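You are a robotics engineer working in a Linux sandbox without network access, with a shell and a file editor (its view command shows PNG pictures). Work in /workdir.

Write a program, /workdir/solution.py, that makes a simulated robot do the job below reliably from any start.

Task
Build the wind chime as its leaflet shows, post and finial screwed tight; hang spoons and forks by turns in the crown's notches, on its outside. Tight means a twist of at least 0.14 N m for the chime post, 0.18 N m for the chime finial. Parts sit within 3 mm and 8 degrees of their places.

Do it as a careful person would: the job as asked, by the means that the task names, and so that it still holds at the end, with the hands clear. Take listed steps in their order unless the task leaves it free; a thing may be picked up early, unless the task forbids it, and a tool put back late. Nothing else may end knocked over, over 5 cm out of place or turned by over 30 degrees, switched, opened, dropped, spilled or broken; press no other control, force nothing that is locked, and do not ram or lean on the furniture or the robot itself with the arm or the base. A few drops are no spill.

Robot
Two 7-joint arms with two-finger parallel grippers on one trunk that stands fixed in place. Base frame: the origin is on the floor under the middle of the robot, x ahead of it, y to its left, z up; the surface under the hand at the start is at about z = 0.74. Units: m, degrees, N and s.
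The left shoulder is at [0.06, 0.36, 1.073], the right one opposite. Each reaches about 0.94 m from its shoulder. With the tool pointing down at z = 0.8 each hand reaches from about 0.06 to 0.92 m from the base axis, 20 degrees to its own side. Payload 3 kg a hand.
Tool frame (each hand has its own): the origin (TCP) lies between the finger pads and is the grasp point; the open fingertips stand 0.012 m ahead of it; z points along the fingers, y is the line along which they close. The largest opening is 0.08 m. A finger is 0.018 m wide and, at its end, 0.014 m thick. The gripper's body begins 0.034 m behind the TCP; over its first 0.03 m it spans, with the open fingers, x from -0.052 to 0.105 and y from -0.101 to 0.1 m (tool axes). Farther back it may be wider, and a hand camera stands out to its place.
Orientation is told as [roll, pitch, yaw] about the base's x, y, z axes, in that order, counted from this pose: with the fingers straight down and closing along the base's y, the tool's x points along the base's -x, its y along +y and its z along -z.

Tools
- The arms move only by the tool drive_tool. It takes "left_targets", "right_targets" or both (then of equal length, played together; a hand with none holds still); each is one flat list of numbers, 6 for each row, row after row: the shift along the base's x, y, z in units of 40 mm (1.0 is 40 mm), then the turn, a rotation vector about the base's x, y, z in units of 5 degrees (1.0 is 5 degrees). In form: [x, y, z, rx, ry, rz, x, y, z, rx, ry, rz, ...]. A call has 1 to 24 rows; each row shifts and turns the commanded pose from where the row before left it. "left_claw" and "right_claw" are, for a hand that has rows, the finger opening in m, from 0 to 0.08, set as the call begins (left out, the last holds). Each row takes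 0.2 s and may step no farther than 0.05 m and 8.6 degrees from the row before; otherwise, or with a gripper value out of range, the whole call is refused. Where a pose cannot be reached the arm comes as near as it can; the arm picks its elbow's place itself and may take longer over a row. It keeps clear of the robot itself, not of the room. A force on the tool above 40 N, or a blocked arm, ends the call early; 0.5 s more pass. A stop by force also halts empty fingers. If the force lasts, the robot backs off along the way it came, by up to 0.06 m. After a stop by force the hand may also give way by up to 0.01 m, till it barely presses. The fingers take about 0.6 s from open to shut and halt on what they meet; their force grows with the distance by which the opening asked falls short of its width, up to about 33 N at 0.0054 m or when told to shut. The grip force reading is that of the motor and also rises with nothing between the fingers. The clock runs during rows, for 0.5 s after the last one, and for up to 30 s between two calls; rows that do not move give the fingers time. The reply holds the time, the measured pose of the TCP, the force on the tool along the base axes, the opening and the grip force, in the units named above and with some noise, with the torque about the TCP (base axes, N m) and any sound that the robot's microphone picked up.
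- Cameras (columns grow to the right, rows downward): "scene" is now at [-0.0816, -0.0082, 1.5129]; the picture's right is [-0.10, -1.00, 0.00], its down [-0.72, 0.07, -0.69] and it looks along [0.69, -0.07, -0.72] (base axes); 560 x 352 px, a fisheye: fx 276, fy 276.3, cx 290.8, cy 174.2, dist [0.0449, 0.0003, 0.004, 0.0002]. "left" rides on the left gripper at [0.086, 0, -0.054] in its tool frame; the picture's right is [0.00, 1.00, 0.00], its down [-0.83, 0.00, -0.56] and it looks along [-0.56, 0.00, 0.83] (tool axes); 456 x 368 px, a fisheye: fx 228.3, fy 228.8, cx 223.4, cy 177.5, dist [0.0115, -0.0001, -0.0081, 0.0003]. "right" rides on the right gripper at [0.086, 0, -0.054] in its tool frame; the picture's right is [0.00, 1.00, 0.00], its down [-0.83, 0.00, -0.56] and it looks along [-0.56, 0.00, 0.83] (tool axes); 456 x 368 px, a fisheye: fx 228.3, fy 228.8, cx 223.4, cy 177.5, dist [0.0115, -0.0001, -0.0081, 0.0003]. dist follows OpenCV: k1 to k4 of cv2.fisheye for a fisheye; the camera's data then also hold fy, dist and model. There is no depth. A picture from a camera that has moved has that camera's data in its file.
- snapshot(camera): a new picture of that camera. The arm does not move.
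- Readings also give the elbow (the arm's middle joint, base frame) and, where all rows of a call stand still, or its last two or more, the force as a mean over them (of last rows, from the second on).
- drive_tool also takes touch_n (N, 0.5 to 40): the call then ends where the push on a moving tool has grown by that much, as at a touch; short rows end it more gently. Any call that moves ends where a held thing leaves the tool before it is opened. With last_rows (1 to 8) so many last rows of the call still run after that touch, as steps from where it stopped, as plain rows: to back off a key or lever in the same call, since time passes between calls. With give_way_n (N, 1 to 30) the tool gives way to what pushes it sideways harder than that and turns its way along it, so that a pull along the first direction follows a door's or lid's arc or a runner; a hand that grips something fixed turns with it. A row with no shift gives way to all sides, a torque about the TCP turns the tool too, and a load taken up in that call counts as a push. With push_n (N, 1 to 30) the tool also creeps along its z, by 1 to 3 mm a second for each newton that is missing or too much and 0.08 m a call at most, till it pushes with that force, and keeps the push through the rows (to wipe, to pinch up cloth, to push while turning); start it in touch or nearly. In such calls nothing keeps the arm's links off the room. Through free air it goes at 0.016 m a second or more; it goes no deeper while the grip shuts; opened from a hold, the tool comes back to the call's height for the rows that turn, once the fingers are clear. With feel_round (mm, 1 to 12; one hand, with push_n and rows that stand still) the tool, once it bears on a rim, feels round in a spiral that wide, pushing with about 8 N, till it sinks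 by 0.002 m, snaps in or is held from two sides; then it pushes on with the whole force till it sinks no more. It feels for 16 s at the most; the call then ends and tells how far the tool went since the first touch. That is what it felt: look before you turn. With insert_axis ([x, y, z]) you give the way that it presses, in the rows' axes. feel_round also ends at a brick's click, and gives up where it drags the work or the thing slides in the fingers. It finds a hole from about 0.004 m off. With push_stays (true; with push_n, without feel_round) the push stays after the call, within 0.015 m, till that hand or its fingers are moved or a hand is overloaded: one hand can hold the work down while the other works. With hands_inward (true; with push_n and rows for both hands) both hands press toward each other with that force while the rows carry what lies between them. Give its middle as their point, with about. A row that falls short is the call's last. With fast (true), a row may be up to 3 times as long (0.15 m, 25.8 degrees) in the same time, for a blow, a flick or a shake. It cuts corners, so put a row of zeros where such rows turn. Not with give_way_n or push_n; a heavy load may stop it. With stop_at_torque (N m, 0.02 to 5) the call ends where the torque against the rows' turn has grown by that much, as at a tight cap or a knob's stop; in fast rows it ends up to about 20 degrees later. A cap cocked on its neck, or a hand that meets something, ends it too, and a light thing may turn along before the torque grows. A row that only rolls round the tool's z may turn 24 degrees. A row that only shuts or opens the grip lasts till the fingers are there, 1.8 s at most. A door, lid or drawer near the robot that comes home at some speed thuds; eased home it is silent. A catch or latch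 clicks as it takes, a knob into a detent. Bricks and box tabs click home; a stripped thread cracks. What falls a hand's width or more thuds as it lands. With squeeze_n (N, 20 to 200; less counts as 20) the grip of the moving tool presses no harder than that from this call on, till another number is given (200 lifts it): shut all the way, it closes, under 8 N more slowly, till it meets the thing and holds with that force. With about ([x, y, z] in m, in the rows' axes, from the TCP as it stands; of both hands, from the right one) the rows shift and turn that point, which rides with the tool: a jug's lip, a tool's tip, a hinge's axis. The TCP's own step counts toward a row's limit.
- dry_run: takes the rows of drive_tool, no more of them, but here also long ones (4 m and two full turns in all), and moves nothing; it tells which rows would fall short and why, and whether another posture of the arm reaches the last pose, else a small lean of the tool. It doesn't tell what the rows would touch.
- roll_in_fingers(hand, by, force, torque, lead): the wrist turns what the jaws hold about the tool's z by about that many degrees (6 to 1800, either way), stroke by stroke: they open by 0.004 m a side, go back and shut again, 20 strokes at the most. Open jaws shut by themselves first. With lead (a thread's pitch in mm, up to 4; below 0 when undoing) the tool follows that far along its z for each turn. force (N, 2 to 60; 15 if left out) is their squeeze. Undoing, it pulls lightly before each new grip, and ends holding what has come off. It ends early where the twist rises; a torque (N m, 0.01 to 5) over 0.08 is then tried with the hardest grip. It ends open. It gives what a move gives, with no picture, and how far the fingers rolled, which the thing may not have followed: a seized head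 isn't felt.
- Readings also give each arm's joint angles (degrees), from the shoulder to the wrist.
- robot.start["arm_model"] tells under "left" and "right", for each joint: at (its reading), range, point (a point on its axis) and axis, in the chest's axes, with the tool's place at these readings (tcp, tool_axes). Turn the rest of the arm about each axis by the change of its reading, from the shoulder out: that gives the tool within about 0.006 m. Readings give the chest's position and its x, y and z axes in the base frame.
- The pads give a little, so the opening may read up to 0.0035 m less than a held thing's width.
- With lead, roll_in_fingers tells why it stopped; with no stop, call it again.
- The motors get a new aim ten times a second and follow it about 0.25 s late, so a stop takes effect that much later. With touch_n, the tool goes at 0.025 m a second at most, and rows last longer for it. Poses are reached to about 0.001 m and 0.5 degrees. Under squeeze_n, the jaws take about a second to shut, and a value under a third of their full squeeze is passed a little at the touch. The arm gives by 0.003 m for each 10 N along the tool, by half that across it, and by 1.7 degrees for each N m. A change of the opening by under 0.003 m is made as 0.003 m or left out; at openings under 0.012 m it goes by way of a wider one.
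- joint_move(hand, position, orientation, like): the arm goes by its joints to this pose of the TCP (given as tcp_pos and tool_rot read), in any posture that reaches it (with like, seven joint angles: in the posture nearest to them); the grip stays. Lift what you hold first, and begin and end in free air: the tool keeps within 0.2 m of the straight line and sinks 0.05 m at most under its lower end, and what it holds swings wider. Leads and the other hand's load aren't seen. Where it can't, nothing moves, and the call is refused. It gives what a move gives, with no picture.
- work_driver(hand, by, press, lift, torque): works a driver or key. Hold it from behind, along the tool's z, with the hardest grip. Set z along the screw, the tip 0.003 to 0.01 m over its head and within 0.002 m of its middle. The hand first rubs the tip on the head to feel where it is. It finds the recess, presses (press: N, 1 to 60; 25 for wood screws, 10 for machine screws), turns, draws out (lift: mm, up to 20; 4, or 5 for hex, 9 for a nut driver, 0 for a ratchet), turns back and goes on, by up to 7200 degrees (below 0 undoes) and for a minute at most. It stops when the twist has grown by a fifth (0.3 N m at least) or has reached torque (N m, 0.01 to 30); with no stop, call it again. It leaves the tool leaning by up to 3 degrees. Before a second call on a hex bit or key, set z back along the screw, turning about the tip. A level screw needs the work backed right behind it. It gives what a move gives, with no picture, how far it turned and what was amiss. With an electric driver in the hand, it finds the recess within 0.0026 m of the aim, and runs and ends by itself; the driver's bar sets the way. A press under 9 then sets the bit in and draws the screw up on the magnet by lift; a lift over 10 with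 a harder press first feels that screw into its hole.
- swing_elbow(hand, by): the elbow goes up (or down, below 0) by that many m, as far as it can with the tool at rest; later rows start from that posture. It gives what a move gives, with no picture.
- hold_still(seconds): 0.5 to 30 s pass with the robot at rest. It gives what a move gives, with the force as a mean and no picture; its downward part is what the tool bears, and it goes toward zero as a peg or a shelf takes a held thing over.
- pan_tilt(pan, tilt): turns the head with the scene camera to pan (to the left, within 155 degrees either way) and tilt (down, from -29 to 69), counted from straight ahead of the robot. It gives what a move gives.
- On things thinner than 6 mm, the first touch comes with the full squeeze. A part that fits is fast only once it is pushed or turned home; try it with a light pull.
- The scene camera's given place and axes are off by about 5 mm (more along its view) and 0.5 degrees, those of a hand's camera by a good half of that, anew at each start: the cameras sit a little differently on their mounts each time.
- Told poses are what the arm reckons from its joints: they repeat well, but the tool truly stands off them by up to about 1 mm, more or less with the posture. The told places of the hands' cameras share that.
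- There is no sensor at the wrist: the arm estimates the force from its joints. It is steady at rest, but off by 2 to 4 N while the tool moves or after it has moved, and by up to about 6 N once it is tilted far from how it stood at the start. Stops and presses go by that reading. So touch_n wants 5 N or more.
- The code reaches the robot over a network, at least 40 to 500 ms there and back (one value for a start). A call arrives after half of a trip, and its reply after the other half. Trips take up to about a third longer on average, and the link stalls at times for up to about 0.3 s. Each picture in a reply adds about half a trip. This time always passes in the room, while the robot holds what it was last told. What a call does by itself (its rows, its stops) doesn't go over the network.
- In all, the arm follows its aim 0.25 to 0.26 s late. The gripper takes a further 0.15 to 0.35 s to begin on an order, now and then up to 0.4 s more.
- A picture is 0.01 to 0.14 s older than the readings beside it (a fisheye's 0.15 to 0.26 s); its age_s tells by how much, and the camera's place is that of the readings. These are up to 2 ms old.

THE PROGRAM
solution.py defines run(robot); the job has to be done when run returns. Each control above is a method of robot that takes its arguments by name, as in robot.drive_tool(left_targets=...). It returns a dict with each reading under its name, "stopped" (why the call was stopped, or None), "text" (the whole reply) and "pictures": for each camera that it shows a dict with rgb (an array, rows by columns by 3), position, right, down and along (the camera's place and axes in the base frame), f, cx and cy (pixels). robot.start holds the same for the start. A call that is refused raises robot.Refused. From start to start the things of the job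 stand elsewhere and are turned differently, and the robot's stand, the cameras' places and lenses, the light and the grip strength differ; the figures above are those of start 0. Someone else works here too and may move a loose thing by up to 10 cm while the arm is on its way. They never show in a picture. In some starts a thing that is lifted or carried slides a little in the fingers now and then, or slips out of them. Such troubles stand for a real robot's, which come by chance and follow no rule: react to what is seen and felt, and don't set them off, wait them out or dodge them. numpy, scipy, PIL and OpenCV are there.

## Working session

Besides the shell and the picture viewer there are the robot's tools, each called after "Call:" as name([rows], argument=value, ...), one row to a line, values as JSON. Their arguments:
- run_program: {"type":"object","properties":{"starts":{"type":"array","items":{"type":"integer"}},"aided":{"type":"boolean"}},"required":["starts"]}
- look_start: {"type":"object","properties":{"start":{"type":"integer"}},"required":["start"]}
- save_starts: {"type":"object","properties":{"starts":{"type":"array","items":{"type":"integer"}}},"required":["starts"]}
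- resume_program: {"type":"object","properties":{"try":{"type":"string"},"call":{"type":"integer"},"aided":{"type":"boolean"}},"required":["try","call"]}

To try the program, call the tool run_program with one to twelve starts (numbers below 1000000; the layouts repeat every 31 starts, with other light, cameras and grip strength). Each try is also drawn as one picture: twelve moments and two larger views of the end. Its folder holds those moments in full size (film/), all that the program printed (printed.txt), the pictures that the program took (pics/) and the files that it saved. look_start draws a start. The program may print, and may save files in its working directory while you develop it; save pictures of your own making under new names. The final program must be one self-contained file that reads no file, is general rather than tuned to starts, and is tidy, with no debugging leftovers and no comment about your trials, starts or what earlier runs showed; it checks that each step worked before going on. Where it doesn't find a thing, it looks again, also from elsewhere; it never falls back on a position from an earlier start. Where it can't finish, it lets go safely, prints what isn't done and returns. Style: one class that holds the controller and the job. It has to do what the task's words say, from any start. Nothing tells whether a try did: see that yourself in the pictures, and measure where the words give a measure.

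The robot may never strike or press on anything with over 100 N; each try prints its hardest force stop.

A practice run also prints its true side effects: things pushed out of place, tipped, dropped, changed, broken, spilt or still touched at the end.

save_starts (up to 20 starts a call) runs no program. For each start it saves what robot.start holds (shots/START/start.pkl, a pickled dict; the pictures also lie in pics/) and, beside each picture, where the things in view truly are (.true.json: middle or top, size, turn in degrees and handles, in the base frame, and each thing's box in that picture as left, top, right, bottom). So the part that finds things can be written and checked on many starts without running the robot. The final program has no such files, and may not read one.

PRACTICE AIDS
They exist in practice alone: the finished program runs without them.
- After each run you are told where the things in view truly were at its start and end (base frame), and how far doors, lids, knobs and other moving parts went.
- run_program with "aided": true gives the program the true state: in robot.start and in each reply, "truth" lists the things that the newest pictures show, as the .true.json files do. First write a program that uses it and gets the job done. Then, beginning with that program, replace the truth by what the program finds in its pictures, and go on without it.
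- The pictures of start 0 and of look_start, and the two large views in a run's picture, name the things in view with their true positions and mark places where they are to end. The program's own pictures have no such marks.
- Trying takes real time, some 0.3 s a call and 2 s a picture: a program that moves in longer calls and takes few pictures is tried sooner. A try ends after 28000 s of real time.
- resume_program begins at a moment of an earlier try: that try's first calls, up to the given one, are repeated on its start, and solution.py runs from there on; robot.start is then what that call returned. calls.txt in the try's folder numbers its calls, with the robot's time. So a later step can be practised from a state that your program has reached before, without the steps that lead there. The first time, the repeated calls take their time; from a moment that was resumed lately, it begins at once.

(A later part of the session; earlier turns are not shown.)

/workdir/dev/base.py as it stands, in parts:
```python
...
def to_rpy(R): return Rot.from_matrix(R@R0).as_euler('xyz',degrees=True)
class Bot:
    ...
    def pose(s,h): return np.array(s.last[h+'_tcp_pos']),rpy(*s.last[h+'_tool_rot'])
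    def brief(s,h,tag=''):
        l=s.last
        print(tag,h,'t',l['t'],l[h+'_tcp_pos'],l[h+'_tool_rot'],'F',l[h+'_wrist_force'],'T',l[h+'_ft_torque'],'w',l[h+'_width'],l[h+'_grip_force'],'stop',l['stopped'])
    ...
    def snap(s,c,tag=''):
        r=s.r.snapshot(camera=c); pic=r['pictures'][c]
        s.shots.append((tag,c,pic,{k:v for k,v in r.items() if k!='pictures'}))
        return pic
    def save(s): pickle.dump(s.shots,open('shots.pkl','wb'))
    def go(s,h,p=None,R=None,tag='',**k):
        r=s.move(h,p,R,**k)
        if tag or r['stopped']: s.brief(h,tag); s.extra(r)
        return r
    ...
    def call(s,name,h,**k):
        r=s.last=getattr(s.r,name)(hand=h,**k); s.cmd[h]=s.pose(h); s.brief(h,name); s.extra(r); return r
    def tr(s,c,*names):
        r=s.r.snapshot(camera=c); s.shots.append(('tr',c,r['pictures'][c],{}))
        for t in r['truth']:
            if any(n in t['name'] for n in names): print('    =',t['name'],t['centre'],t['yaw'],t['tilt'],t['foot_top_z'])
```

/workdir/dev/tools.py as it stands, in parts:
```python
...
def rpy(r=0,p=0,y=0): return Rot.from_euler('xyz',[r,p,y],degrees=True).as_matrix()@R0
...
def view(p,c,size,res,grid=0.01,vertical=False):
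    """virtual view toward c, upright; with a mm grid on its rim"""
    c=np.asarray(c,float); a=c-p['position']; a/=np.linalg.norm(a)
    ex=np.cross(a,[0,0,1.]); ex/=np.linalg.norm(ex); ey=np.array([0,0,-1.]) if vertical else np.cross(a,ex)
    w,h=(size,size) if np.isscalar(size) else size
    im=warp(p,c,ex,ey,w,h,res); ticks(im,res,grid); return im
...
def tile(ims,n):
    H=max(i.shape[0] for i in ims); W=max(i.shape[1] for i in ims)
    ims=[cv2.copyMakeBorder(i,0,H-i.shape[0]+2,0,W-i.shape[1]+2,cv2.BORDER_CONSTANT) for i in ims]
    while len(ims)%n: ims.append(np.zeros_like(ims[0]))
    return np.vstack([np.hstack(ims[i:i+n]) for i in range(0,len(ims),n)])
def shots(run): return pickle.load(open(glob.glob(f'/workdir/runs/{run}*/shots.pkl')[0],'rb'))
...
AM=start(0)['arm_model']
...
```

Call:
resume_program(try="010_start0", call=48, aided=true)

```text
start 0: the program ran to its end; ended at 273 s after 66 calls; force stops 0; side effects: chime post is still touched; picture: runs/011_start0/film.png
truly, at the start (base frame, m): chime foot middle [0.718, -0.135, 0.757], turned 70.0 degrees; clapper disc middle [0.64, 0.195, 0.756], turned -90.0 degrees; copper tube middle [0.775, 0.215, 0.783], turned -90.0 degrees; chime bead middle [0.646, 0.282, 0.75], turned -10.0 degrees; copper crown middle [0.8, 0.09, 0.757], turned -90.0 degrees; chime bead middle [0.667, 0.327, 0.75], turned 177.0 degrees; chime dome middle [0.67, 0.065, 0.761], turned -90.0 degrees; chime spoon middle [0.702, -0.295, 0.831], turned -85.0 degrees; chime fork middle [0.784, -0.316, 0.831], turned -85.0 degrees; chime spoon middle [0.707, -0.349, 0.831], turned -85.0 degrees; chime fork middle [0.789, -0.37, 0.831], turned -85.0 degrees; chime spoon middle [0.711, -0.403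, 0.831], turned -85.0 degrees; chime fork middle [0.794, -0.424, 0.831], turned -85.0 degrees; chime spoon middle [0.716, -0.457, 0.831], turned -85.0 degrees; chime fork middle [0.798, -0.478, 0.831], turned -85.0 degrees; chime post middle [0.845, 0.215, 0.864], turned -90.0 degrees
truly, at the end (base frame, m): chime foot middle [0.639, -0.1, 0.757], turned 73.0 degrees; clapper disc middle [0.64, 0.195, 0.756], turned -90.0 degrees; copper tube middle [0.775, 0.215, 0.783], turned -90.0 degrees; chime bead middle [0.646, 0.282, 0.75], turned -10.0 degrees; copper crown middle [0.8, 0.09, 0.757], turned -90.0 degrees; chime bead middle [0.667, 0.327, 0.75], turned 177.0 degrees; chime dome middle [0.67, 0.065, 0.761], turned -90.0 degrees; chime spoon middle [0.702, -0.295, 0.831], turned -85.0 degrees; chime fork middle [0.784, -0.316, 0.831], turned -85.0 degrees; chime spoon middle [0.707, -0.349, 0.831], turned -85.0 degrees; chime fork middle [0.789, -0.37, 0.831], turned -85.0 degrees; chime spoon middle [0.711, -0.403, 0.831], turned -85.0 degrees; chime fork middle [0.794, -0.424, 0.831], turned -85.0 degrees; chime spoon middle [0.716, -0.457, 0.831], turned -85.0 degrees; chime fork middle [0.798, -0.478, 0.831], turned -85.0 degrees; chime post middle [0.639, -0.101, 0.878], turned -74.0 degrees
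0.015 0.0 [(-0.09, -0.11), (-0.07, -0.08), (-0.02, -0.04), (-0.07, -0.07), (-0.08, -0.08), (-0.13, -0.13)] [-0.07666667 -0.085     ]
0.0 32.8 [(0.07, 0.06), (-0.21, -0.21), (-0.01, -0.02), (-0.05, -0.05), (-0.05, -0.06), (-0.05, -0.05)] [-0.05  -0.055]
0.015 0.1 [(-0.04, -0.04), (-0.04, -0.05), (-0.04, -0.05), (-0.04, -0.04), (-0.04, -0.05), (-0.05, -0.04)] [-0.04166667 -0.045     ]
0.0 32.7 [(-0.12, -0.12), (-0.12, -0.11), (-0.12, -0.11), (-0.11, -0.11), (-0.12, -0.12), (-0.13, -0.13)] [-0.12       -0.11666667]
    = chime foot [0.639, -0.1, 0.757] 73.0 0 [0.74, 0.774]
    = chime post [0.639, -0.1, 0.878] -74.0 0 [0.762, 0.995]
 left t 258.6 [0.6397, -0.0989, 0.9805] [0.1, 0.3, 84.9] F [-4.9, 1.0, 1.2] T [0.19, -0.2, -0.12] w 0.0076 32.8 stop None
 left t 259.9 [0.6395, -0.0988, 0.9805] [0.1, 0.2, 94.9] F [-3.6, -0.3, 1.9] T [0.0, -0.03, -0.1] w 0.0077 33.2 stop None
    = chime foot [0.639, -0.101, 0.757] 73.0 0 [0.74, 0.774]
    = chime post [0.639, -0.101, 0.878] -74.0 0 [0.762, 0.995]
 left t 262.4 [0.6397, -0.0985, 0.9805] [0.1, 0.4, 85.1] F [-0.8, 1.6, 1.1] T [-0.06, -0.07, 0.0] w 0.0076 33.4 stop stopped in row 8 (left hand): the torque grew by the amount asked; the commanded pose is now the measured one
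    = chime foot [0.639, -0.1, 0.757] 73.0 0 [0.74, 0.774]
    = chime post [0.639, -0.1, 0.878] -74.0 0 [0.762, 0.995]
 left t 265.8 [0.6397, -0.0986, 0.9805] [0.1, 0.4, 85.1] F [-0.6, 2.1, 1.0] T [-0.05, -0.09, 0.0] w 0.0078 20.1 stop None
 left t 267.0 [0.6397, -0.0986, 0.9805] [0.1, 0.4, 85.1] F [-0.7, 2.4, 4.7] T [-0.02, -0.06, 0.01] w 0.0078 20.1 stop None
 left t 268.2 [0.6397, -0.0987, 0.9805] [0.0, 0.5, 85.0] F [-0.8, 2.8, 8.2] T [-0.01, -0.02, 0.0] w 0.0078 19.8 stop None
 left t 269.3 [0.6397, -0.0987, 0.9805] [0.0, 0.6, 85.0] F [-1.1, 3.3, 11.6] T [-0.04, -0.03, 0.0] w 0.0078 20.1 stop None
 left t 270.5 [0.6396, -0.0985, 0.9789] [0.0, 0.6, 85.0] F [-1.7, 2.8, 12.4] T [-0.06, 0.02, -0.03] w 0.0078 19.4 stop None
 left t 271.6 [0.6396, -0.0989, 0.9774] [0.0, 0.6, 85.0] F [-1.6, 2.0, 12.4] T [0.15, 0.01, -0.02] w 0.0078 20.1 stop None
 left t 272.8 [0.6396, -0.099, 0.9771] [-0.1, 0.6, 85.0] F [-2.2, 1.9, 16.0] T [0.2, -0.11, 0.02] w 0.0078 20.2 stop None
```

```bash
cd /workdir
cat > dev/kin.py <<'EOF'
def skew(a): return np.array([[0,-a[2],a[1]],[a[2],0,-a[0]],[-a[1],a[0],0]])
class Arm:
    def __init__(s,m,chest):
        s.at=np.array(m['at']); s.lo,s.hi=np.array(m['range']).T
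        s.point=np.array(m['point'])+chest; s.axis=np.array(m['axis']); s.axis/=np.linalg.norm(s.axis,axis=1)[:,None]
        s.tcp=np.array(m['tcp'])+chest; s.tool=Rot.from_matrix(np.array(m['tool_axes']).T).as_matrix()
        s.K=np.array([skew(a) for a in s.axis]); s.KK=s.K@s.K
    def fk(s,q):
        a=np.radians(q-s.at)[:,None,None]; Rs=np.eye(3)+np.sin(a)*s.K+(1-np.cos(a))*s.KK
        R=np.eye(3); t=np.zeros(3); P=np.empty((7,3)); A=np.empty((7,3))
        for i in range(7):
            P[i]=R@s.point[i]+t; A[i]=R@s.axis[i]; R=R@Rs[i]; t=P[i]-R@s.point[i]
        return R@s.tcp+t,R@s.tool,P,A
    def ik(s,p,R,q,margin=6):
        q=np.array(q,float)
        for _ in range(60):
            a,B,P,A=s.fk(q); e=np.r_[p-a,0.3*cv2.Rodrigues(R@B.T)[0][:,0]]
            if e@e<1e-7: return q
            J=np.vstack([np.cross(A,a-P).T,0.3*A.T])
            g=J.T@e; J[:,((q<=s.lo+margin)&(g<0))|((q>=s.hi-margin)&(g>0))]=0
            d=np.degrees(J.T@np.linalg.solve(J@J.T+2e-4*np.eye(6),e))
            q=np.clip(q+d*min(1,15/np.abs(d).max()),s.lo+margin,s.hi-margin)
        return None
def aim(az,tilt,flip=False):
    R=rpy(0,-tilt,az)
    return R@np.diag([-1.,-1,1]) if flip else R
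EOF
cd dev; python3 - <<'EOF'
from tools import *
import time
exec(open('kin.py').read())
for h in('left','right'):
  A=Arm(AM[h],np.array([0,0,1.073]))
  for p in([0.64,-0.1,0.793],[0.72,0.0,0.793]):
    for az in range(-120,121,20):
        best=None;t=time.time()
        for q0 in([20,20,10,100,0,20,-150],[20,30,10,90,60,40,-150],[20,30,10,90,-60,40,-150],[20,30,10,90,-60,40,100],[20,30,10,90,60,40,100]):
            q=A.ik(np.array(p),aim(az,72,True),q0)
            if q is not None:
                m=np.minimum(q-A.lo,A.hi-q).min()
                if best is None or m>best[0]: best=(m,q)
        if best: P=A.fk(best[1])[2]; print(h,p[:2],az,round(best[0]),best[1].round(0),'wrist',P[5].round(2),'elb',P[3].round(2))
EOF
```

```text
left [0.64, -0.1] -120 27 [14. 72. 18. 62. 56. 75. 52.] wrist [0.67 0.09 0.91] elb [0.37 0.26 1.1 ]
left [0.64, -0.1] -100 38 [11. 61. 21. 83. 75. 55. 43.] wrist [0.61 0.08 0.92] elb [0.36 0.27 1.16]
left [0.64, -0.1] -80 42 [ 10.  57.  25.  92. 102.  39.  27.] wrist [0.57 0.06 0.93] elb [0.35 0.27 1.19]
left [0.64, -0.1] -60 24 [ 17.  53.  21.  95. 140.  36.   8.] wrist [0.54 0.04 0.94] elb [0.34 0.25 1.2 ]
left [0.64, -0.1] -20 13 [  32.   50.   11.   99. -151.   46.  -23.] wrist [ 0.49 -0.01  0.93] elb [0.3  0.19 1.21]
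left [0.64, -0.1] 0 44 [  45.   52.    1.   94. -120.   52.  -31.] wrist [ 0.47 -0.06  0.93] elb [0.27 0.15 1.2 ]
left [0.64, -0.1] 20 42 [ 50.  57.   0.  85. -95.  64. -40.] wrist [ 0.46 -0.11  0.92] elb [0.26 0.12 1.17]
left [0.64, -0.1] 40 31 [ 52.  68.   1.  65. -76.  80. -48.] wrist [ 0.46 -0.16  0.91] elb [0.26 0.1  1.12]
left [0.72, 0.0] -100 32 [ 5. 67. 16. 70. 67. 66. 49.] wrist [0.69 0.19 0.91] elb [0.38 0.31 1.12]
left [0.72, 0.0] -80 40 [ 4. 59. 20. 86. 89. 47. 38.] wrist [0.64 0.16 0.92] elb [0.37 0.31 1.17]
left [0.72, 0.0] -60 44 [  5.  55.  22.  91. 120.  36.  20.] wrist [0.61 0.13 0.94] elb [0.36 0.3  1.19]
left [0.72, 0.0] -40 6 [  9.  53.  20.  93. 158.  34.  -3.] wrist [0.59 0.11 0.94] elb [0.35 0.28 1.2 ]
left [0.72, 0.0] 0 32 [  34.   52.   -1.   94. -132.   45.  -25.] wrist [0.55 0.04 0.93] elb [0.31 0.19 1.2 ]
left [0.72, 0.0] 20 43 [  41.   56.   -4.   87. -103.   54.  -37.] wrist [ 0.54 -0.01  0.92] elb [0.3  0.16 1.18]
left [0.72, 0.0] 40 35 [ 43.  64.  -3.  73. -81.  70. -46.] wrist [ 0.54 -0.07  0.92] elb [0.3  0.14 1.14]
left [0.72, 0.0] 60 14 [ 45.  85.  -3.  35. -65.  91. -58.] wrist [ 0.56 -0.12  0.9 ] elb [0.29 0.14 1.02]
right [0.64, -0.1] -80 34 [ 42.  65.  -2.  70. -54.  96. -39.] wrist [0.56 0.06 0.92] elb [ 0.3  -0.15  1.13]
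right [0.64, -0.1] -60 45 [ 42.  54.  -2.  91. -70.  80. -35.] wrist [0.51 0.03 0.93] elb [ 0.29 -0.16  1.19]
right [0.64, -0.1] -40 52 [ 41.  47.  -2. 106. -90.  68. -29.] wrist [ 0.48 -0.02  0.93] elb [ 0.28 -0.18  1.23]
right [0.64, -0.1] -20 49 [  37.   42.   -2.  115. -115.   59.  -22.] wrist [ 0.47 -0.07  0.93] elb [ 0.28 -0.2   1.25]
right [0.64, -0.1] 0 19 [  26.   39.    4.  121. -145.   56.  -15.] wrist [ 0.47 -0.12  0.94] elb [ 0.29 -0.24  1.27]
right [0.64, -0.1] 40 9 [ 10.  39.  10. 121. 155.  51.   3.] wrist [ 0.51 -0.21  0.94] elb [ 0.31 -0.3   1.27]
right [0.64, -0.1] 60 41 [ -1.  42.  16. 117. 123.  50.  13.] wrist [ 0.54 -0.24  0.94] elb [ 0.33 -0.34  1.26]
right [0.64, -0.1] 80 53 [ -3.  46.  16. 110.  94.  56.  26.] wrist [ 0.57 -0.26  0.93] elb [ 0.34 -0.35  1.24]
right [0.64, -0.1] 100 48 [-3. 51. 13. 98. 71. 69. 35.] wrist [ 0.62 -0.28  0.93] elb [ 0.36 -0.36  1.21]
right [0.64, -0.1] 120 39 [-1. 60. 12. 81. 53. 85. 40.] wrist [ 0.68 -0.28  0.92] elb [ 0.37 -0.35  1.16]
right [0.72, 0.0] -60 14 [ 45.  85.  -3.  35. -65.  92. -58.] wrist [0.56 0.12 0.9 ] elb [ 0.29 -0.14  1.02]
right [0.72, 0.0] -40 35 [ 43.  64.  -3.  73. -81.  70. -46.] wrist [0.54 0.07 0.92] elb [ 0.3  -0.14  1.14]
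right [0.72, 0.0] -20 43 [  41.   56.   -4.   87. -103.   54.  -37.] wrist [0.54 0.01 0.92] elb [ 0.3  -0.16  1.18]
right [0.72, 0.0] 0 32 [  34.   52.   -1.   94. -132.   45.  -25.] wrist [ 0.55 -0.04  0.93] elb [ 0.31 -0.19  1.2 ]
right [0.72, 0.0] 40 6 [  9.  53.  20.  93. 158.  34.  -3.] wrist [ 0.59 -0.11  0.94] elb [ 0.35 -0.28  1.2 ]
right [0.72, 0.0] 60 44 [  5.  55.  22.  91. 120.  36.  20.] wrist [ 0.61 -0.13  0.94] elb [ 0.36 -0.3   1.19]
right [0.72, 0.0] 80 40 [ 4. 59. 20. 86. 89. 47. 38.] wrist [ 0.64 -0.16  0.92] elb [ 0.37 -0.31  1.17]
right [0.72, 0.0] 100 32 [ 5. 67. 16. 70. 67. 66. 49.] wrist [ 0.69 -0.19  0.91] elb [ 0.38 -0.31  1.12]
```

```bash
cd /workdir; cat > dev/e8.py <<'EOF'
def run(robot):
    b=Bot(robot); go=b.go; L='left'
    def jm(h,p,R,like): 
        b.call('joint_move',h,position=[float(v) for v in p],orientation=[float(v) for v in to_rpy(R)],like=like); print(b.last[h+'_joint angles']); b.cmd[h]=(np.array(p,float),R)
    c=np.array([0.639,-0.099,0])
    go(L,b.pose(L)[0]+[0,0,0.05],claw=0.05)
    go(L,[0.52,-0.1,1.03])
    R=aim(35,72,True); d=np.array([np.cos(np.radians(35)),np.sin(np.radians(35)),0])
    g=c+[0,0,0.793]-0.004*R[:,2]
    jm(L,g-0.08*d+[0,0,0.1],R,[50,57,0,85,-95,64,-40])
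    go(L,g-0.06*d+[0,0,0.02],hold=1); b.snap(L,'sock')
    go(L,g,step=0.005,touch_n=6,tag='in'); b.snap(L,'sock')
    go(L,claw=0.0,tag='grip'); b.tr(L,'post','foot')
    for az in(20,5,-5):
        R=aim(az,72,True); go(L,c+[0,0,0.793]-0.004*R[:,2],R,rstep=2,tag='turn'); b.tr(L,'post','foot')
    r=robot.hold_still(seconds=1); print(r['left_ft_torque'],r['left_wrist_force'])
    go(L,claw=0.05,tag='open')
    r=robot.hold_still(seconds=1); print(r['left_ft_torque'],r['left_wrist_force'])
    go(L,b.cmd[L][0]+[-0.07,0,0.03]); go(L,b.cmd[L][0]+[-0.03,0,0.1]); b.tr(L,'post','foot')
    jm(L,[0.55,0.1,1.0],rpy(),[25,30,10,85,-5,65,35])
    def thread(name,p,w,R=rpy(),top=0.002):
        p=np.array(p); q=c+[0,-0.0007,0]
        go(L,[p[0],p[1],0.9],R,claw=w); go(L,p+[0,0,0.04]); go(L,p,step=0.01,hold=2); b.snap(L,name+'0')
        go(L,claw=0.0,hold=2,tag='grip '+name); b.snap(L,name+'1')
        z=0.995+p[2]-0.748+(0.008 if p[2]<0.757 else 0)
        go(L,[0.64,0.1,z+0.02]); go(L,q+[0,0,z+0.02]); go(L,q+[0,0,z+0.004],hold=2,step=0.02); b.snap(L,name+'2')
        r=go(L,q+[0,0,0.982+(0.05 if name=='tube' else 0)],step=0.004,touch_n=5,tag='down')
        if r['stopped']:
            go(L,hold=3,push_n=5,feel_round=3,tag='feel'); b.cmd[L]=b.pose(L)
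        b.snap(L,name+'3')
        go(L,claw=w,hold=3,tag='release'); go(L,q+[0,0,1.04]); b.tr(L,name,'foot'); go(L,[0.64,0.1,1.04])
    thread('disc',[0.64,0.195,0.7655],0.04)
    thread('tube',[0.775,0.215,0.80],0.04,rpy(0,-10,0))
    thread('bead',[0.646,0.282,0.754],0.04)
    thread('crown',[0.8,0.09,0.7665],0.036,rpy(0,-15,0))
    thread('bead',[0.667,0.327,0.754],0.04)
    thread('dome',[0.67,0.065,0.776],0.04)
    for p,R in[([0.56,-0.1,1.0],rpy(0,-45,0)),([0.56,-0.1,0.95],rpy(0,-55,0))]:
        go(L,p,R,hold=1); b.snap(L,'stack')
    go(L,[0.53,0.07,0.9],rpy())
    for p,R in[([0.6,0.07,0.80],rpy(0,0,0)),([0.561,0.069,0.79],rpy(0,0,-80)),([0.561,0.03,0.80],rpy(0,0,-80)),([0.561,0.09,0.79],rpy(0,-20,-80))]:
        go(L,p,R,hold=1,claw=0.08); b.tr(L,'finial')
    b.save()
EOF
cat dev/base.py dev/kin.py dev/e8.py > solution.py
```

```text
(no output)
```

Call:
resume_program(try="010_start0", call=48, aided=true)

```text
start 0: the program ran to its end; ended at 361 s after 136 calls; force stops 0; side effects: none; picture: runs/012_start0/film.png
truly, at the start (base frame, m): chime foot middle [0.718, -0.135, 0.757], turned 70.0 degrees; clapper disc middle [0.64, 0.195, 0.756], turned -90.0 degrees; copper tube middle [0.775, 0.215, 0.783], turned -90.0 degrees; chime bead middle [0.646, 0.282, 0.75], turned -10.0 degrees; copper crown middle [0.8, 0.09, 0.757], turned -90.0 degrees; chime bead middle [0.667, 0.327, 0.75], turned 177.0 degrees; chime dome middle [0.67, 0.065, 0.761], turned -90.0 degrees; chime spoon middle [0.702, -0.295, 0.831], turned -85.0 degrees; chime fork middle [0.784, -0.316, 0.831], turned -85.0 degrees; chime spoon middle [0.707, -0.349, 0.831], turned -85.0 degrees; chime fork middle [0.789, -0.37, 0.831], turned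 -85.0 degrees; chime spoon middle [0.711, -0.403, 0.831], turned -85.0 degrees; chime fork middle [0.794, -0.424, 0.831], turned -85.0 degrees; chime spoon middle [0.716, -0.457, 0.831], turned -85.0 degrees; chime fork middle [0.798, -0.478, 0.831], turned -85.0 degrees; chime post middle [0.845, 0.215, 0.864], turned -90.0 degrees
truly, at the end (base frame, m): chime foot middle [0.638, -0.1, 0.757], turned 68.0 degrees; clapper disc middle [0.638, -0.1, 0.821], turned -91.0 degrees; copper tube middle [0.637, -0.1, 0.864], turned -115.0 degrees; chime bead middle [0.637, -0.1, 0.909], turned -24.0 degrees; copper crown middle [0.584, -0.11, 0.816], turned -78.0 degrees; chime bead middle [0.637, -0.1, 0.929], turned 177.0 degrees; chime dome middle [0.638, -0.1, 0.952], turned -90.0 degrees; chime spoon middle [0.702, -0.295, 0.831], turned -85.0 degrees; chime fork middle [0.784, -0.316, 0.831], turned -85.0 degrees; chime spoon middle [0.707, -0.349, 0.831], turned -85.0 degrees; chime fork middle [0.789, -0.37, 0.831], turned -85.0 degrees; chime spoon middle [0.711, -0.403, 0.831], turned -85.0 degrees; chime fork middle [0.794, -0.424, 0.831], turned -85.0 degrees; chime spoon middle [0.716, -0.457, 0.831], turned -85.0 degrees; chime fork middle [0.798, -0.478, 0.831], turned -85.0 degrees; chime post middle [0.638, -0.1, 0.878], turned -98.0 degrees
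top None
down left t 310.8 [0.6399, -0.0998, 1.008] [0.0, -0.1, -0.1] F [-0.7, 0.3, -0.7] T [0.12, -0.1, 0.04] w 0.0232 33.3 stop stopped in row 4 (left hand): the force on the tool changed by as much as was asked; the commanded pose now lies on the row's line, as far along as the tool got
    > stopped in row 4 (left hand): the force on the tool changed by as much as was asked; the commanded pose now lies on the row's line, as far along as the tool got
feel left t 315.2 [0.6379, -0.1009, 0.996] [-0.1, -0.3, -0.1] F [-2.4, 1.1, 2.1] T [0.11, -0.26, 0.0] w 0.0232 32.9 stop stopped in row 4 (left hand): it sank and bears again, or is held from two sides; the commanded pose is now the measured one
    > the left tool went since the first touch: [-0.0021, -0.0009, -0.0119]
    > stopped in row 4 (left hand): it sank and bears again, or is held from two sides; the commanded pose is now the measured one
release left t 317.1 [0.6379, -0.1009, 0.9961] [-0.1, -0.3, -0.1] F [-2.3, 1.0, 1.4] T [0.1, -0.26, 0.0] w 0.0401 0.2 stop None
    = chime foot [0.638, -0.1, 0.757] 68.0 0 [0.74, 0.774]
    = chime bead [0.637, -0.1, 0.909] -24.0 0 [0.899, 0.919]
    = chime bead [0.638, -0.101, 0.993] 177.0 0 [0.983, 1.003]
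grip dome left t 326.0 [0.6702, 0.0646, 0.7759] [0.0, -0.1, 0.0] F [-2.9, 2.2, 1.8] T [0.03, -0.16, -0.06] w 0.0194 32.9 stop None
down left t 332.2 [0.6387, -0.1002, 1.0219] [0.0, -0.1, 0.0] F [-2.3, 0.8, 1.6] T [0.16, -0.18, 0.07] w 0.0194 32.9 stop stopped in row 4 (left hand): the force on the tool changed by as much as was asked; the commanded pose now lies on the row's line, as far along as the tool got
    > stopped in row 4 (left hand): the force on the tool changed by as much as was asked; the commanded pose now lies on the row's line, as far along as the tool got
feel left t 342.7 [0.6445, -0.1005, 0.9664] [0.0, 0.0, 0.0] F [-0.3, 0.8, 2.1] T [0.14, 0.02, 0.01] w 0.0194 33.1 stop stopped in row 4 (left hand): it sank and bears again, or is held from two sides; the commanded pose is now the measured one
    > the left tool went since the first touch: [0.0058, -0.0003, -0.0556]
    > stopped in row 4 (left hand): it sank and bears again, or is held from two sides; the commanded pose is now the measured one
release left t 344.4 [0.6444, -0.1004, 0.9654] [0.0, 0.0, 0.0] F [-0.2, 1.1, 1.0] T [0.14, -0.03, -0.03] w 0.0404 0.2 stop None
    = chime foot [0.638, -0.1, 0.757] 68.0 0 [0.74, 0.774]
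    = chime dome [0.638, -0.1, 0.952] -90.0 0 [0.939, 0.965]
```

```bash
cd /workdir; grep -v '^    > stopped' runs/012_start0/printed.txt | cut -c1-150 | head -50
```

```text
joint_move left t 186.4 [0.5709, -0.1471, 0.8946] [0.6, 72.2, -144.7] F [-1.8, -1.6, 0.5] T [0.12, -0.08, -0.14] w 0.0497 0.0 stop None
[57.9, 51.9, 2.5, 79.2, -75.3, 82.6, -48.9]
in left t 191.0 [0.6366, -0.1018, 0.7948] [0.1, 72.1, -144.9] F [-1.8, 0.8, 1.7] T [-0.12, -0.02, -0.35] w 0.0497 0.0 stop None
grip left t 192.4 [0.6366, -0.1018, 0.7946] [0.1, 72.0, -145.0] F [-1.0, -0.1, 1.9] T [-0.13, 0.08, -0.34] w 0.0245 33.7 stop None
    = chime foot [0.639, -0.101, 0.757] 74.0 0 [0.74, 0.774]
    = chime post [0.639, -0.1, 0.878] -73.0 0 [0.762, 0.995]
turn left t 194.7 [0.636, -0.1012, 0.7947] [-0.1, 71.7, -159.8] F [-0.6, -2.4, 0.4] T [0.1, -0.1, -0.13] w 0.0244 33.0 stop None
    = chime foot [0.639, -0.1, 0.757] 74.0 0 [0.74, 0.774]
    = chime post [0.639, -0.1, 0.878] -84.0 0 [0.762, 0.995]
turn left t 196.9 [0.6354, -0.1002, 0.7946] [0.8, 72.1, -173.5] F [-0.9, -2.2, 0.2] T [0.19, -0.19, 0.11] w 0.0245 33.4 stop None
    = chime foot [0.639, -0.1, 0.757] 74.0 0 [0.74, 0.774]
    = chime post [0.639, -0.1, 0.878] -93.0 0 [0.762, 0.995]
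turn left t 198.6 [0.6352, -0.0997, 0.7946] [0.4, 72.0, 176.0] F [0.8, 0.3, 0.5] T [0.19, -0.07, -0.05] w 0.0244 32.9 stop None
    = chime foot [0.638, -0.1, 0.757] 68.0 0 [0.74, 0.774]
    = chime post [0.638, -0.1, 0.878] -98.0 0 [0.762, 0.995]
[0.19, -0.06, -0.06] [0.7, 0.1, 0.5]
open left t 201.4 [0.6352, -0.0994, 0.7944] [0.4, 72.0, 175.5] F [0.5, 1.4, 0.4] T [0.21, -0.07, -0.27] w 0.0504 0.1 stop None
[0.2, -0.08, -0.26] [0.4, 1.5, 0.5]
    = chime foot [0.638, -0.1, 0.757] 68.0 0 [0.74, 0.774]
    = chime post [0.638, -0.1, 0.878] -98.0 0 [0.762, 0.995]
joint_move left t 208.6 [0.5497, 0.0996, 1.0002] [0.1, 0.1, 0.1] F [-2.4, 1.7, 0.2] T [0.02, -0.23, -0.06] w 0.0504 0.1 stop None
[33.5, 5.8, -5.6, 122.3, 0.7, 52.1, 27.6]
grip disc left t 214.9 [0.6402, 0.1955, 0.7655] [0.0, -0.1, 0.0] F [-0.9, 1.8, 0.9] T [0.02, 0.06, -0.03] w 0.0236 33.1 stop None
down left t 221.8 [0.6391, -0.1001, 1.0004] [0.1, -0.1, 0.0] F [-1.1, -1.0, -1.4] T [0.2, -0.03, 0.02] w 0.0236 32.7 stop stopped in row 6 (left hand)
feel left t 229.6 [0.6381, -0.0998, 0.9602] [0.0, -0.3, 0.0] F [-2.2, 0.4, 0.6] T [0.09, -0.19, -0.02] w 0.0236 32.7 stop stopped in row 4 (left hand)
    > the left tool went since the first touch: [-0.0011, 0.0002, -0.04]
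release left t 231.5 [0.638, -0.0997, 0.9602] [0.0, -0.3, 0.0] F [-1.3, 0.4, 0.6] T [0.08, -0.15, -0.03] w 0.0397 0.0 stop None
    > heard: thud
    = chime foot [0.638, -0.1, 0.757] 68.0 0 [0.74, 0.774]
    = clapper disc [0.638, -0.1, 0.82] -90.0 0 [0.812, 0.828]
grip tube left t 240.4 [0.775, 0.2141, 0.8003] [0.0, -9.9, 0.0] F [-1.4, 0.9, -0.1] T [0.21, -0.09, -0.11] w 0.0159 33.1 stop None
down left t 247.3 [0.6388, -0.1005, 1.0351] [0.1, -10.0, 0.1] F [-0.8, 0.4, 5.4] T [0.27, 0.01, -0.06] w 0.0159 33.1 stop None
release left t 249.6 [0.6388, -0.1004, 1.0352] [0.1, -9.9, 0.1] F [-0.4, -0.1, 2.0] T [0.24, 0.01, -0.06] w 0.04 0.1 stop None
    = chime foot [0.638, -0.1, 0.757] 68.0 0 [0.74, 0.774]
    = copper tube [0.638, -0.101, 0.863] -115.0 0 [0.828, 0.898]
grip bead left t 258.7 [0.6471, 0.2804, 0.7596] [-0.6, -0.3, -0.3] F [-0.7, 1.6, 12.1] T [-0.27, 0.12, 0.02] w 0.0229 33.4 stop None
down left t 265.5 [0.6388, -0.0998, 1.0021] [0.0, 0.0, 0.0] F [-0.8, 0.5, 0.8] T [0.17, -0.03, -0.01] w 0.0229 32.4 stop stopped in row 5 (left hand):
feel left t 272.1 [0.639, -0.0997, 0.9603] [0.0, 0.0, 0.0] F [-1.4, 0.8, 1.5] T [0.07, -0.07, 0.11] w 0.0229 32.2 stop stopped in row 4 (left hand): i
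    > the left tool went since the first touch: [0.0004, 0.0001, -0.042]
release left t 273.8 [0.639, -0.0998, 0.9603] [0.0, 0.0, 0.0] F [-1.4, 0.7, 1.0] T [0.08, -0.07, 0.11] w 0.0399 0.1 stop None
    = chime foot [0.638, -0.1, 0.757] 68.0 0 [0.74, 0.774]
    = chime bead [0.638, -0.1, 0.908] -11.0 0 [0.898, 0.918]
    = chime bead [0.667, 0.327, 0.75] 177.0 0 [0.74, 0.76]
grip crown left t 283.2 [0.8003, 0.0898, 0.7663] [0.0, -15.3, 0.1] F [0.1, 1.3, 1.7] T [0.1, -0.07, 0.05] w 0.0233 32.7 stop None
down left t 291.2 [0.6394, -0.0998, 1.0129] [0.1, -15.3, 0.1] F [-0.6, 0.2, -2.6] T [0.1, -0.04, -0.13] w 0.0234 32.9 stop stopped in row 4 (left hand
feel left t 293.2 [0.6397, -0.0984, 1.0134] [0.0, -15.3, 0.1] F [-1.3, -0.4, 2.7] T [0.29, -0.04, -0.07] w 0.0 25.2 stop stopped in row 4 (left hand):
    > the left tool went since the first touch: [0.0, 0.0016, 0.0006]
release left t 295.0 [0.6397, -0.0983, 1.0123] [0.0, -15.3, 0.1] F [0.0, -0.1, 1.2] T [0.19, -0.01, 0.01] w 0.036 0.0 stop None
    > heard: thud
    = chime foot [0.638, -0.1, 0.757] 68.0 0 [0.74, 0.774]
```

```bash
cd /workdir
grep -A3 'down left t 291' runs/012_start0/printed.txt | cut -c130-; sed -n '/dome \[0.638/,$p' runs/012_start0/printed.txt | cut -c1-150; cd dev; python3 - <<'EOF'
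from tools import *
S=shots('012'); P=[s[2] for s in S]
print([(i,s[0]) for i,s in enumerate(S) if s[0]!='tr'], len(S))
def c(n,k=0): 
    i=[i for i,s in enumerate(S) if s[0]==n][k]
    return cv2.resize(P[i]['rgb'][::-1,::-1,::-1][30:200,140:320],None,fx=2.4,fy=2.4,interpolation=cv2.INTER_CUBIC)
cv2.imwrite('../tmp/a.png',tile([c('disc1'),c('disc2'),c('tube1'),c('bead1',1),c('bead2',1),c('bead3',1),c('crown1'),c('crown2'),c('dome1'),c('dome2'),c('dome3'),c('sock',1)],4))
EOF
```

```text
d in row 4 (left hand): the force on the tool changed by as much as was asked; the commanded pose now lies on the row's line, as far along as the tool got
's line, as far along as the tool got
in row 4 (left hand): the held thing left the tool; the commanded pose is now the measured one

    = chime dome [0.638, -0.1, 0.952] -90.0 0 [0.939, 0.965]
[(0, 'sock'), (1, 'sock'), (7, 'disc0'), (8, 'disc1'), (9, 'disc2'), (10, 'disc3'), (12, 'tube0'), (13, 'tube1'), (14, 'tube2'), (15, 'tube3'), (17, 'bead0'), (18, 'bead1'), (19, 'bead2'), (20, 'bead3'), (22, 'crown0'), (23, 'crown1'), (24, 'crown2'), (25, 'crown3'), (27, 'bead0'), (28, 'bead1'), (29, 'bead2'), (30, 'bead3'), (32, 'dome0'), (33, 'dome1'), (34, 'dome2'), (35, 'dome3'), (37, 'stack'), (38, 'stack')] 43
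```

View /workdir/tmp/a.png

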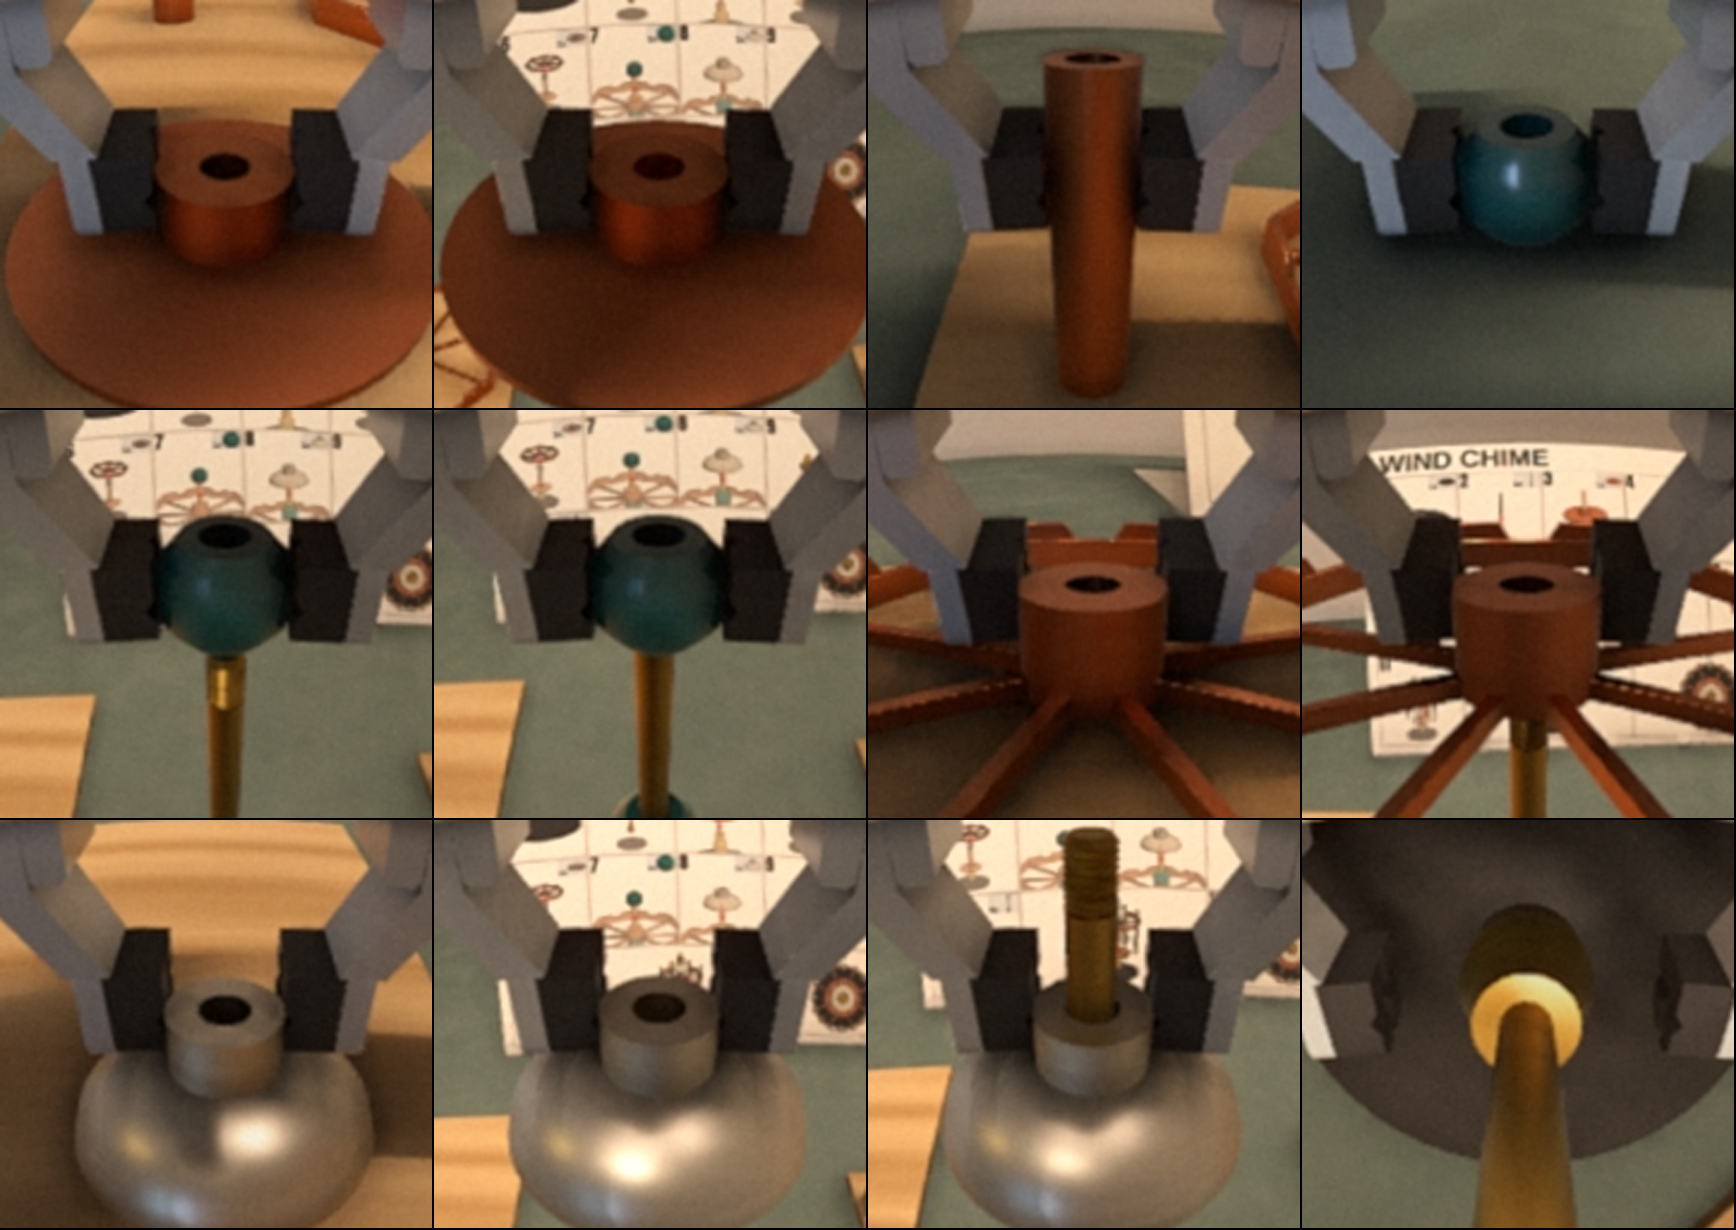

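```bash
cd /workdir; awk '$2>286 && $2<296' runs/012_start0/calls.txt; cat > dev/e9.py <<'EOF'
def run(robot):
    b=Bot(robot); go=b.go; L='left'
    c=np.array([0.638,-0.1,0])
    b.last=robot.hold_still(seconds=5); b.brief(L,'held'); b.snap(L,'c')
    r=go(L,c+[0.001,0,0.982],step=0.004,touch_n=5,tag='down'); b.snap(L,'c')
    if r['stopped']:
        go(L,hold=3,push_n=5,feel_round=3,insert_axis=[0,0,-1],tag='feel'); b.cmd[L]=b.pose(L)
    b.snap(L,'c')
    go(L,claw=0.036,hold=3,tag='release'); go(L,c+[0,0,1.04]); b.tr(L,'crown','foot'); go(L,[0.64,0.1,1.04])
    def thread(name,p,w,R=rpy(),top=0.002):
        p=np.array(p); q=c
        go(L,[p[0],p[1],0.9],R,claw=w); b.tr(L,name); go(L,p+[0,0,0.04]); go(L,p,step=0.01,hold=2); b.snap(L,name+'0')
        go(L,claw=0.0,hold=2,tag='grip '+name); b.snap(L,name+'1')
        z=0.995+p[2]-0.748+(0.008 if p[2]<0.757 else 0)
        go(L,[0.64,0.1,z+0.02]); go(L,q+[0,0,z+0.02]); go(L,q+[0,0,z+0.004],hold=2,step=0.02); b.snap(L,name+'2')
        r=go(L,q+[0,0,0.982],step=0.004,touch_n=5,tag='down')
        if r['stopped']:
            go(L,hold=3,push_n=5,feel_round=3,tag='feel'); b.cmd[L]=b.pose(L)
        b.snap(L,name+'3')
        go(L,claw=w,hold=3,tag='release'); go(L,q+[0,0,1.04]); b.tr(L,name,'foot'); go(L,[0.64,0.1,1.04])
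    thread('bead',[0.667,0.327,0.754],0.04)
    thread('dome',[0.67,0.065,0.775],0.04)
    for p,R in[([0.56,-0.1,1.0],rpy(0,-45,0)),([0.54,-0.1,0.96],rpy(0,-55,0))]:
        go(L,p,R,hold=1); b.snap(L,'stack')
    go(L,[0.5,0.07,0.95],rpy()); go(L,[0.56,0.07,0.85],rpy())
    b.save()
EOF
cat dev/base.py dev/kin.py dev/e9.py > solution.py; cd dev; python3 - <<'EOF'
from tools import *
S=shots('012'); P=[s[2] for s in S]
ims=[view(P[i],[0.561,0.069,0.753],0.055,0.000125) for i in range(39,43)]
cv2.imwrite('../tmp/a.png',tile(ims,4))
for i in range(39,43): print(P[i]['position'])
EOF
```

```text
128 287.9 s drive_tool
129 289.8 s drive_tool
130 289.9 s snapshot
131 291.2 s drive_tool
132 293.2 s drive_tool
133 293.2 s snapshot
134 295.0 s drive_tool
135 295.8 s drive_tool
136 295.9 s snapshot
[0.5147 0.0707 0.8545]
[0.5477 0.1554 0.844 ]
[0.5467 0.1161 0.8545]
[0.5455 0.1893 0.8113]
```

View /workdir/tmp/a.png

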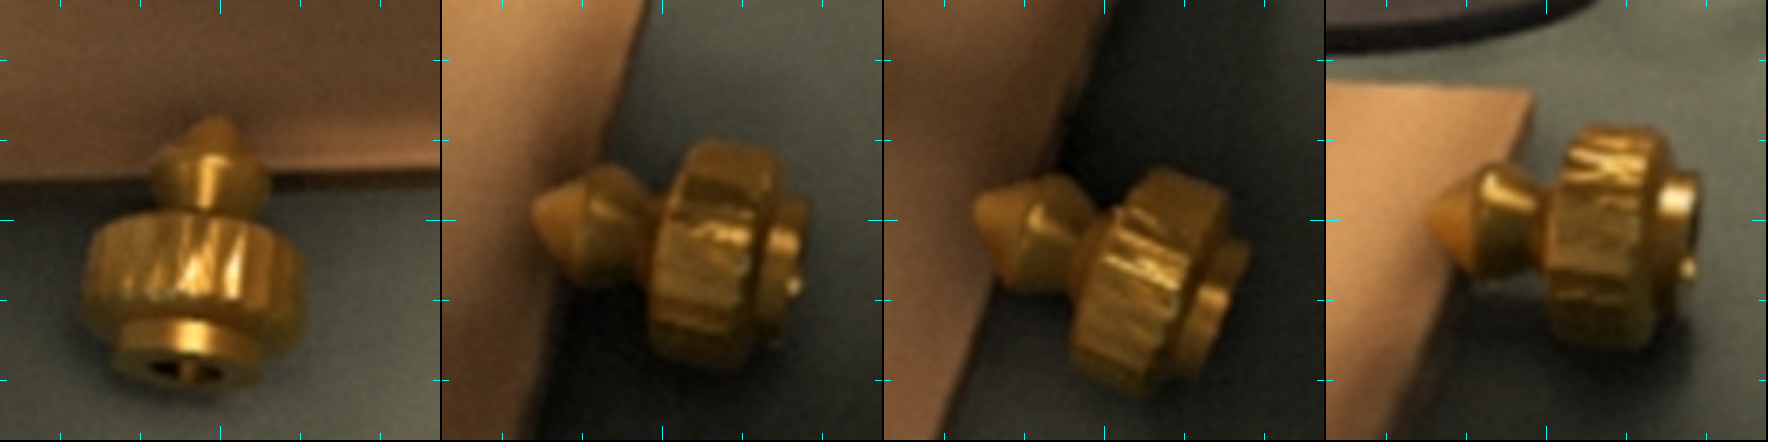

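Call:
resume_program(try="012_start0", call=129, aided=true)

```text
start 0: the program ran to its end; ended at 374 s after 52 calls; force stops 0; side effects: chime crown was dropped, not set down; chime clapper was dropped, not set down; chime tube was dropped, not set down; chime dome was dropped, not set down; picture: runs/013_start0/film.png
truly, at the start (base frame, m): chime foot middle [0.718, -0.135, 0.757], turned 70.0 degrees; clapper disc middle [0.64, 0.195, 0.756], turned -90.0 degrees; copper tube middle [0.775, 0.215, 0.783], turned -90.0 degrees; chime bead middle [0.646, 0.282, 0.75], turned -10.0 degrees; copper crown middle [0.8, 0.09, 0.757], turned -90.0 degrees; chime bead middle [0.667, 0.327, 0.75], turned 177.0 degrees; chime dome middle [0.67, 0.065, 0.761], turned -90.0 degrees; chime spoon middle [0.702, -0.295, 0.831], turned -85.0 degrees; chime fork middle [0.784, -0.316, 0.831], turned -85.0 degrees; chime spoon middle [0.707, -0.349, 0.831], turned -85.0 degrees; chime fork middle [0.789, -0.37, 0.831], turned -85.0 degrees; chime spoon middle [0.711, -0.403, 0.831], turned -85.0 degrees; chime fork middle [0.794, -0.424, 0.831], turned -85.0 degrees; chime spoon middle [0.716, -0.457, 0.831], turned -85.0 degrees; chime fork middle [0.798, -0.478, 0.831], turned -85.0 degrees; chime post middle [0.845, 0.215, 0.864], turned -90.0 degrees
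truly, at the end (base frame, m): chime foot middle [0.638, -0.1, 0.757], turned 68.0 degrees; clapper disc middle [0.637, -0.1, 0.821], turned -93.0 degrees; copper tube middle [0.637, -0.1, 0.864], turned -119.0 degrees; chime bead middle [0.637, -0.1, 0.909], turned -49.0 degrees; copper crown middle [0.585, -0.079, 0.819], turned -119.0 degrees; chime bead middle [0.638, -0.1, 0.929], turned -180.0 degrees; chime dome middle [0.581, -0.121, 0.819], turned -66.0 degrees; chime spoon middle [0.702, -0.295, 0.831], turned -85.0 degrees; chime fork middle [0.784, -0.316, 0.831], turned -85.0 degrees; chime spoon middle [0.707, -0.349, 0.831], turned -85.0 degrees; chime fork middle [0.789, -0.37, 0.831], turned -85.0 degrees; chime spoon middle [0.711, -0.403, 0.831], turned -85.0 degrees; chime fork middle [0.794, -0.424, 0.831], turned -85.0 degrees; chime spoon middle [0.716, -0.457, 0.831], turned -85.0 degrees; chime fork middle [0.798, -0.478, 0.831], turned -85.0 degrees; chime post middle [0.637, -0.1, 0.878], turned -98.0 degrees
.327, 0.75] 177.0 0 [0.74, 0.76]
grip bead left t 311.4 [0.6674, 0.3276, 0.7545] [0.0, -0.1, -0.1] F [-2.9, 0.4, 0.8] T [0.1, -0.29, -0.07] w 0.0232 33.3 stop None
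down left t 318.7 [0.6384, -0.0994, 0.9972] [0.1, -0.1, -0.1] F [-2.7, 1.0, 1.5] T [0.05, -0.2, 0.03] w 0.0232 32.9 stop stopped in row 6 (left hand): the force on the tool changed by as much as was asked; the commanded pose now lies on the row's line, as far along as the tool got
    > stopped in row 6 (left hand): the force on the tool changed by as much as was asked; the commanded pose now lies on the row's line, as far along as the tool got
feel left t 326.3 [0.6374, -0.0998, 0.9603] [-0.1, -0.3, -0.1] F [-0.8, 1.1, 1.4] T [0.04, -0.15, -0.04] w 0.0232 32.9 stop stopped in row 4 (left hand): it sank and bears again, or is held from two sides; the commanded pose is now the measured one
    > the left tool went since the first touch: [-0.0011, -0.0002, -0.037]
    > stopped in row 4 (left hand): it sank and bears again, or is held from two sides; the commanded pose is now the measured one
release left t 328.2 [0.6374, -0.0999, 0.9603] [-0.1, -0.3, -0.1] F [-0.9, 1.1, 1.1] T [0.05, -0.14, -0.03] w 0.0401 0.0 stop None
    = chime foot [0.638, -0.1, 0.757] 68.0 0 [0.74, 0.774]
    = chime bead [0.637, -0.1, 0.909] -50.0 0 [0.899, 0.919]
    = chime bead [0.638, -0.1, 0.929] 179.0 0 [0.919, 0.939]
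    = chime dome [0.663, 0.064, 0.761] -90.0 0 [0.748, 0.774]
grip dome left t 337.3 [0.6699, 0.0646, 0.7755] [0.0, 0.0, -0.1] F [-0.2, 2.2, 0.9] T [-0.06, 0.08, 0.06] w 0.0194 32.8 stop None
down left t 343.6 [0.6377, -0.1012, 1.0218] [0.0, -0.1, -0.1] F [-2.0, 2.1, 1.9] T [-0.02, -0.21, -0.05] w 0.0194 32.6 stop stopped in row 3 (left hand): the force on the tool changed by as much as was asked; the commanded pose now lies on the row's line, as far along as the tool got
    > stopped in row 3 (left hand): the force on the tool changed by as much as was asked; the commanded pose now lies on the row's line, as far along as the tool got
feel left t 360.8 [0.6371, -0.0966, 1.0215] [-0.2, 0.2, -1.9] F [-3.7, -0.7, 4.2] T [0.07, -0.12, -0.02] w 0.0194 33.0 stop None
    > the left tool went since the first touch: [-0.0006, 0.0046, -0.0004]
release left t 362.9 [0.6369, -0.0968, 1.0215] [-0.2, 0.2, -1.9] F [-1.8, 0.9, 0.2] T [0.13, -0.12, -0.04] w 0.0404 0.1 stop None
    > heard: thud
    = chime foot [0.638, -0.1, 0.757] 68.0 0 [0.74, 0.774]
    = chime dome [0.581, -0.121, 0.819] -66.0 112 [0.776, 0.863]
```

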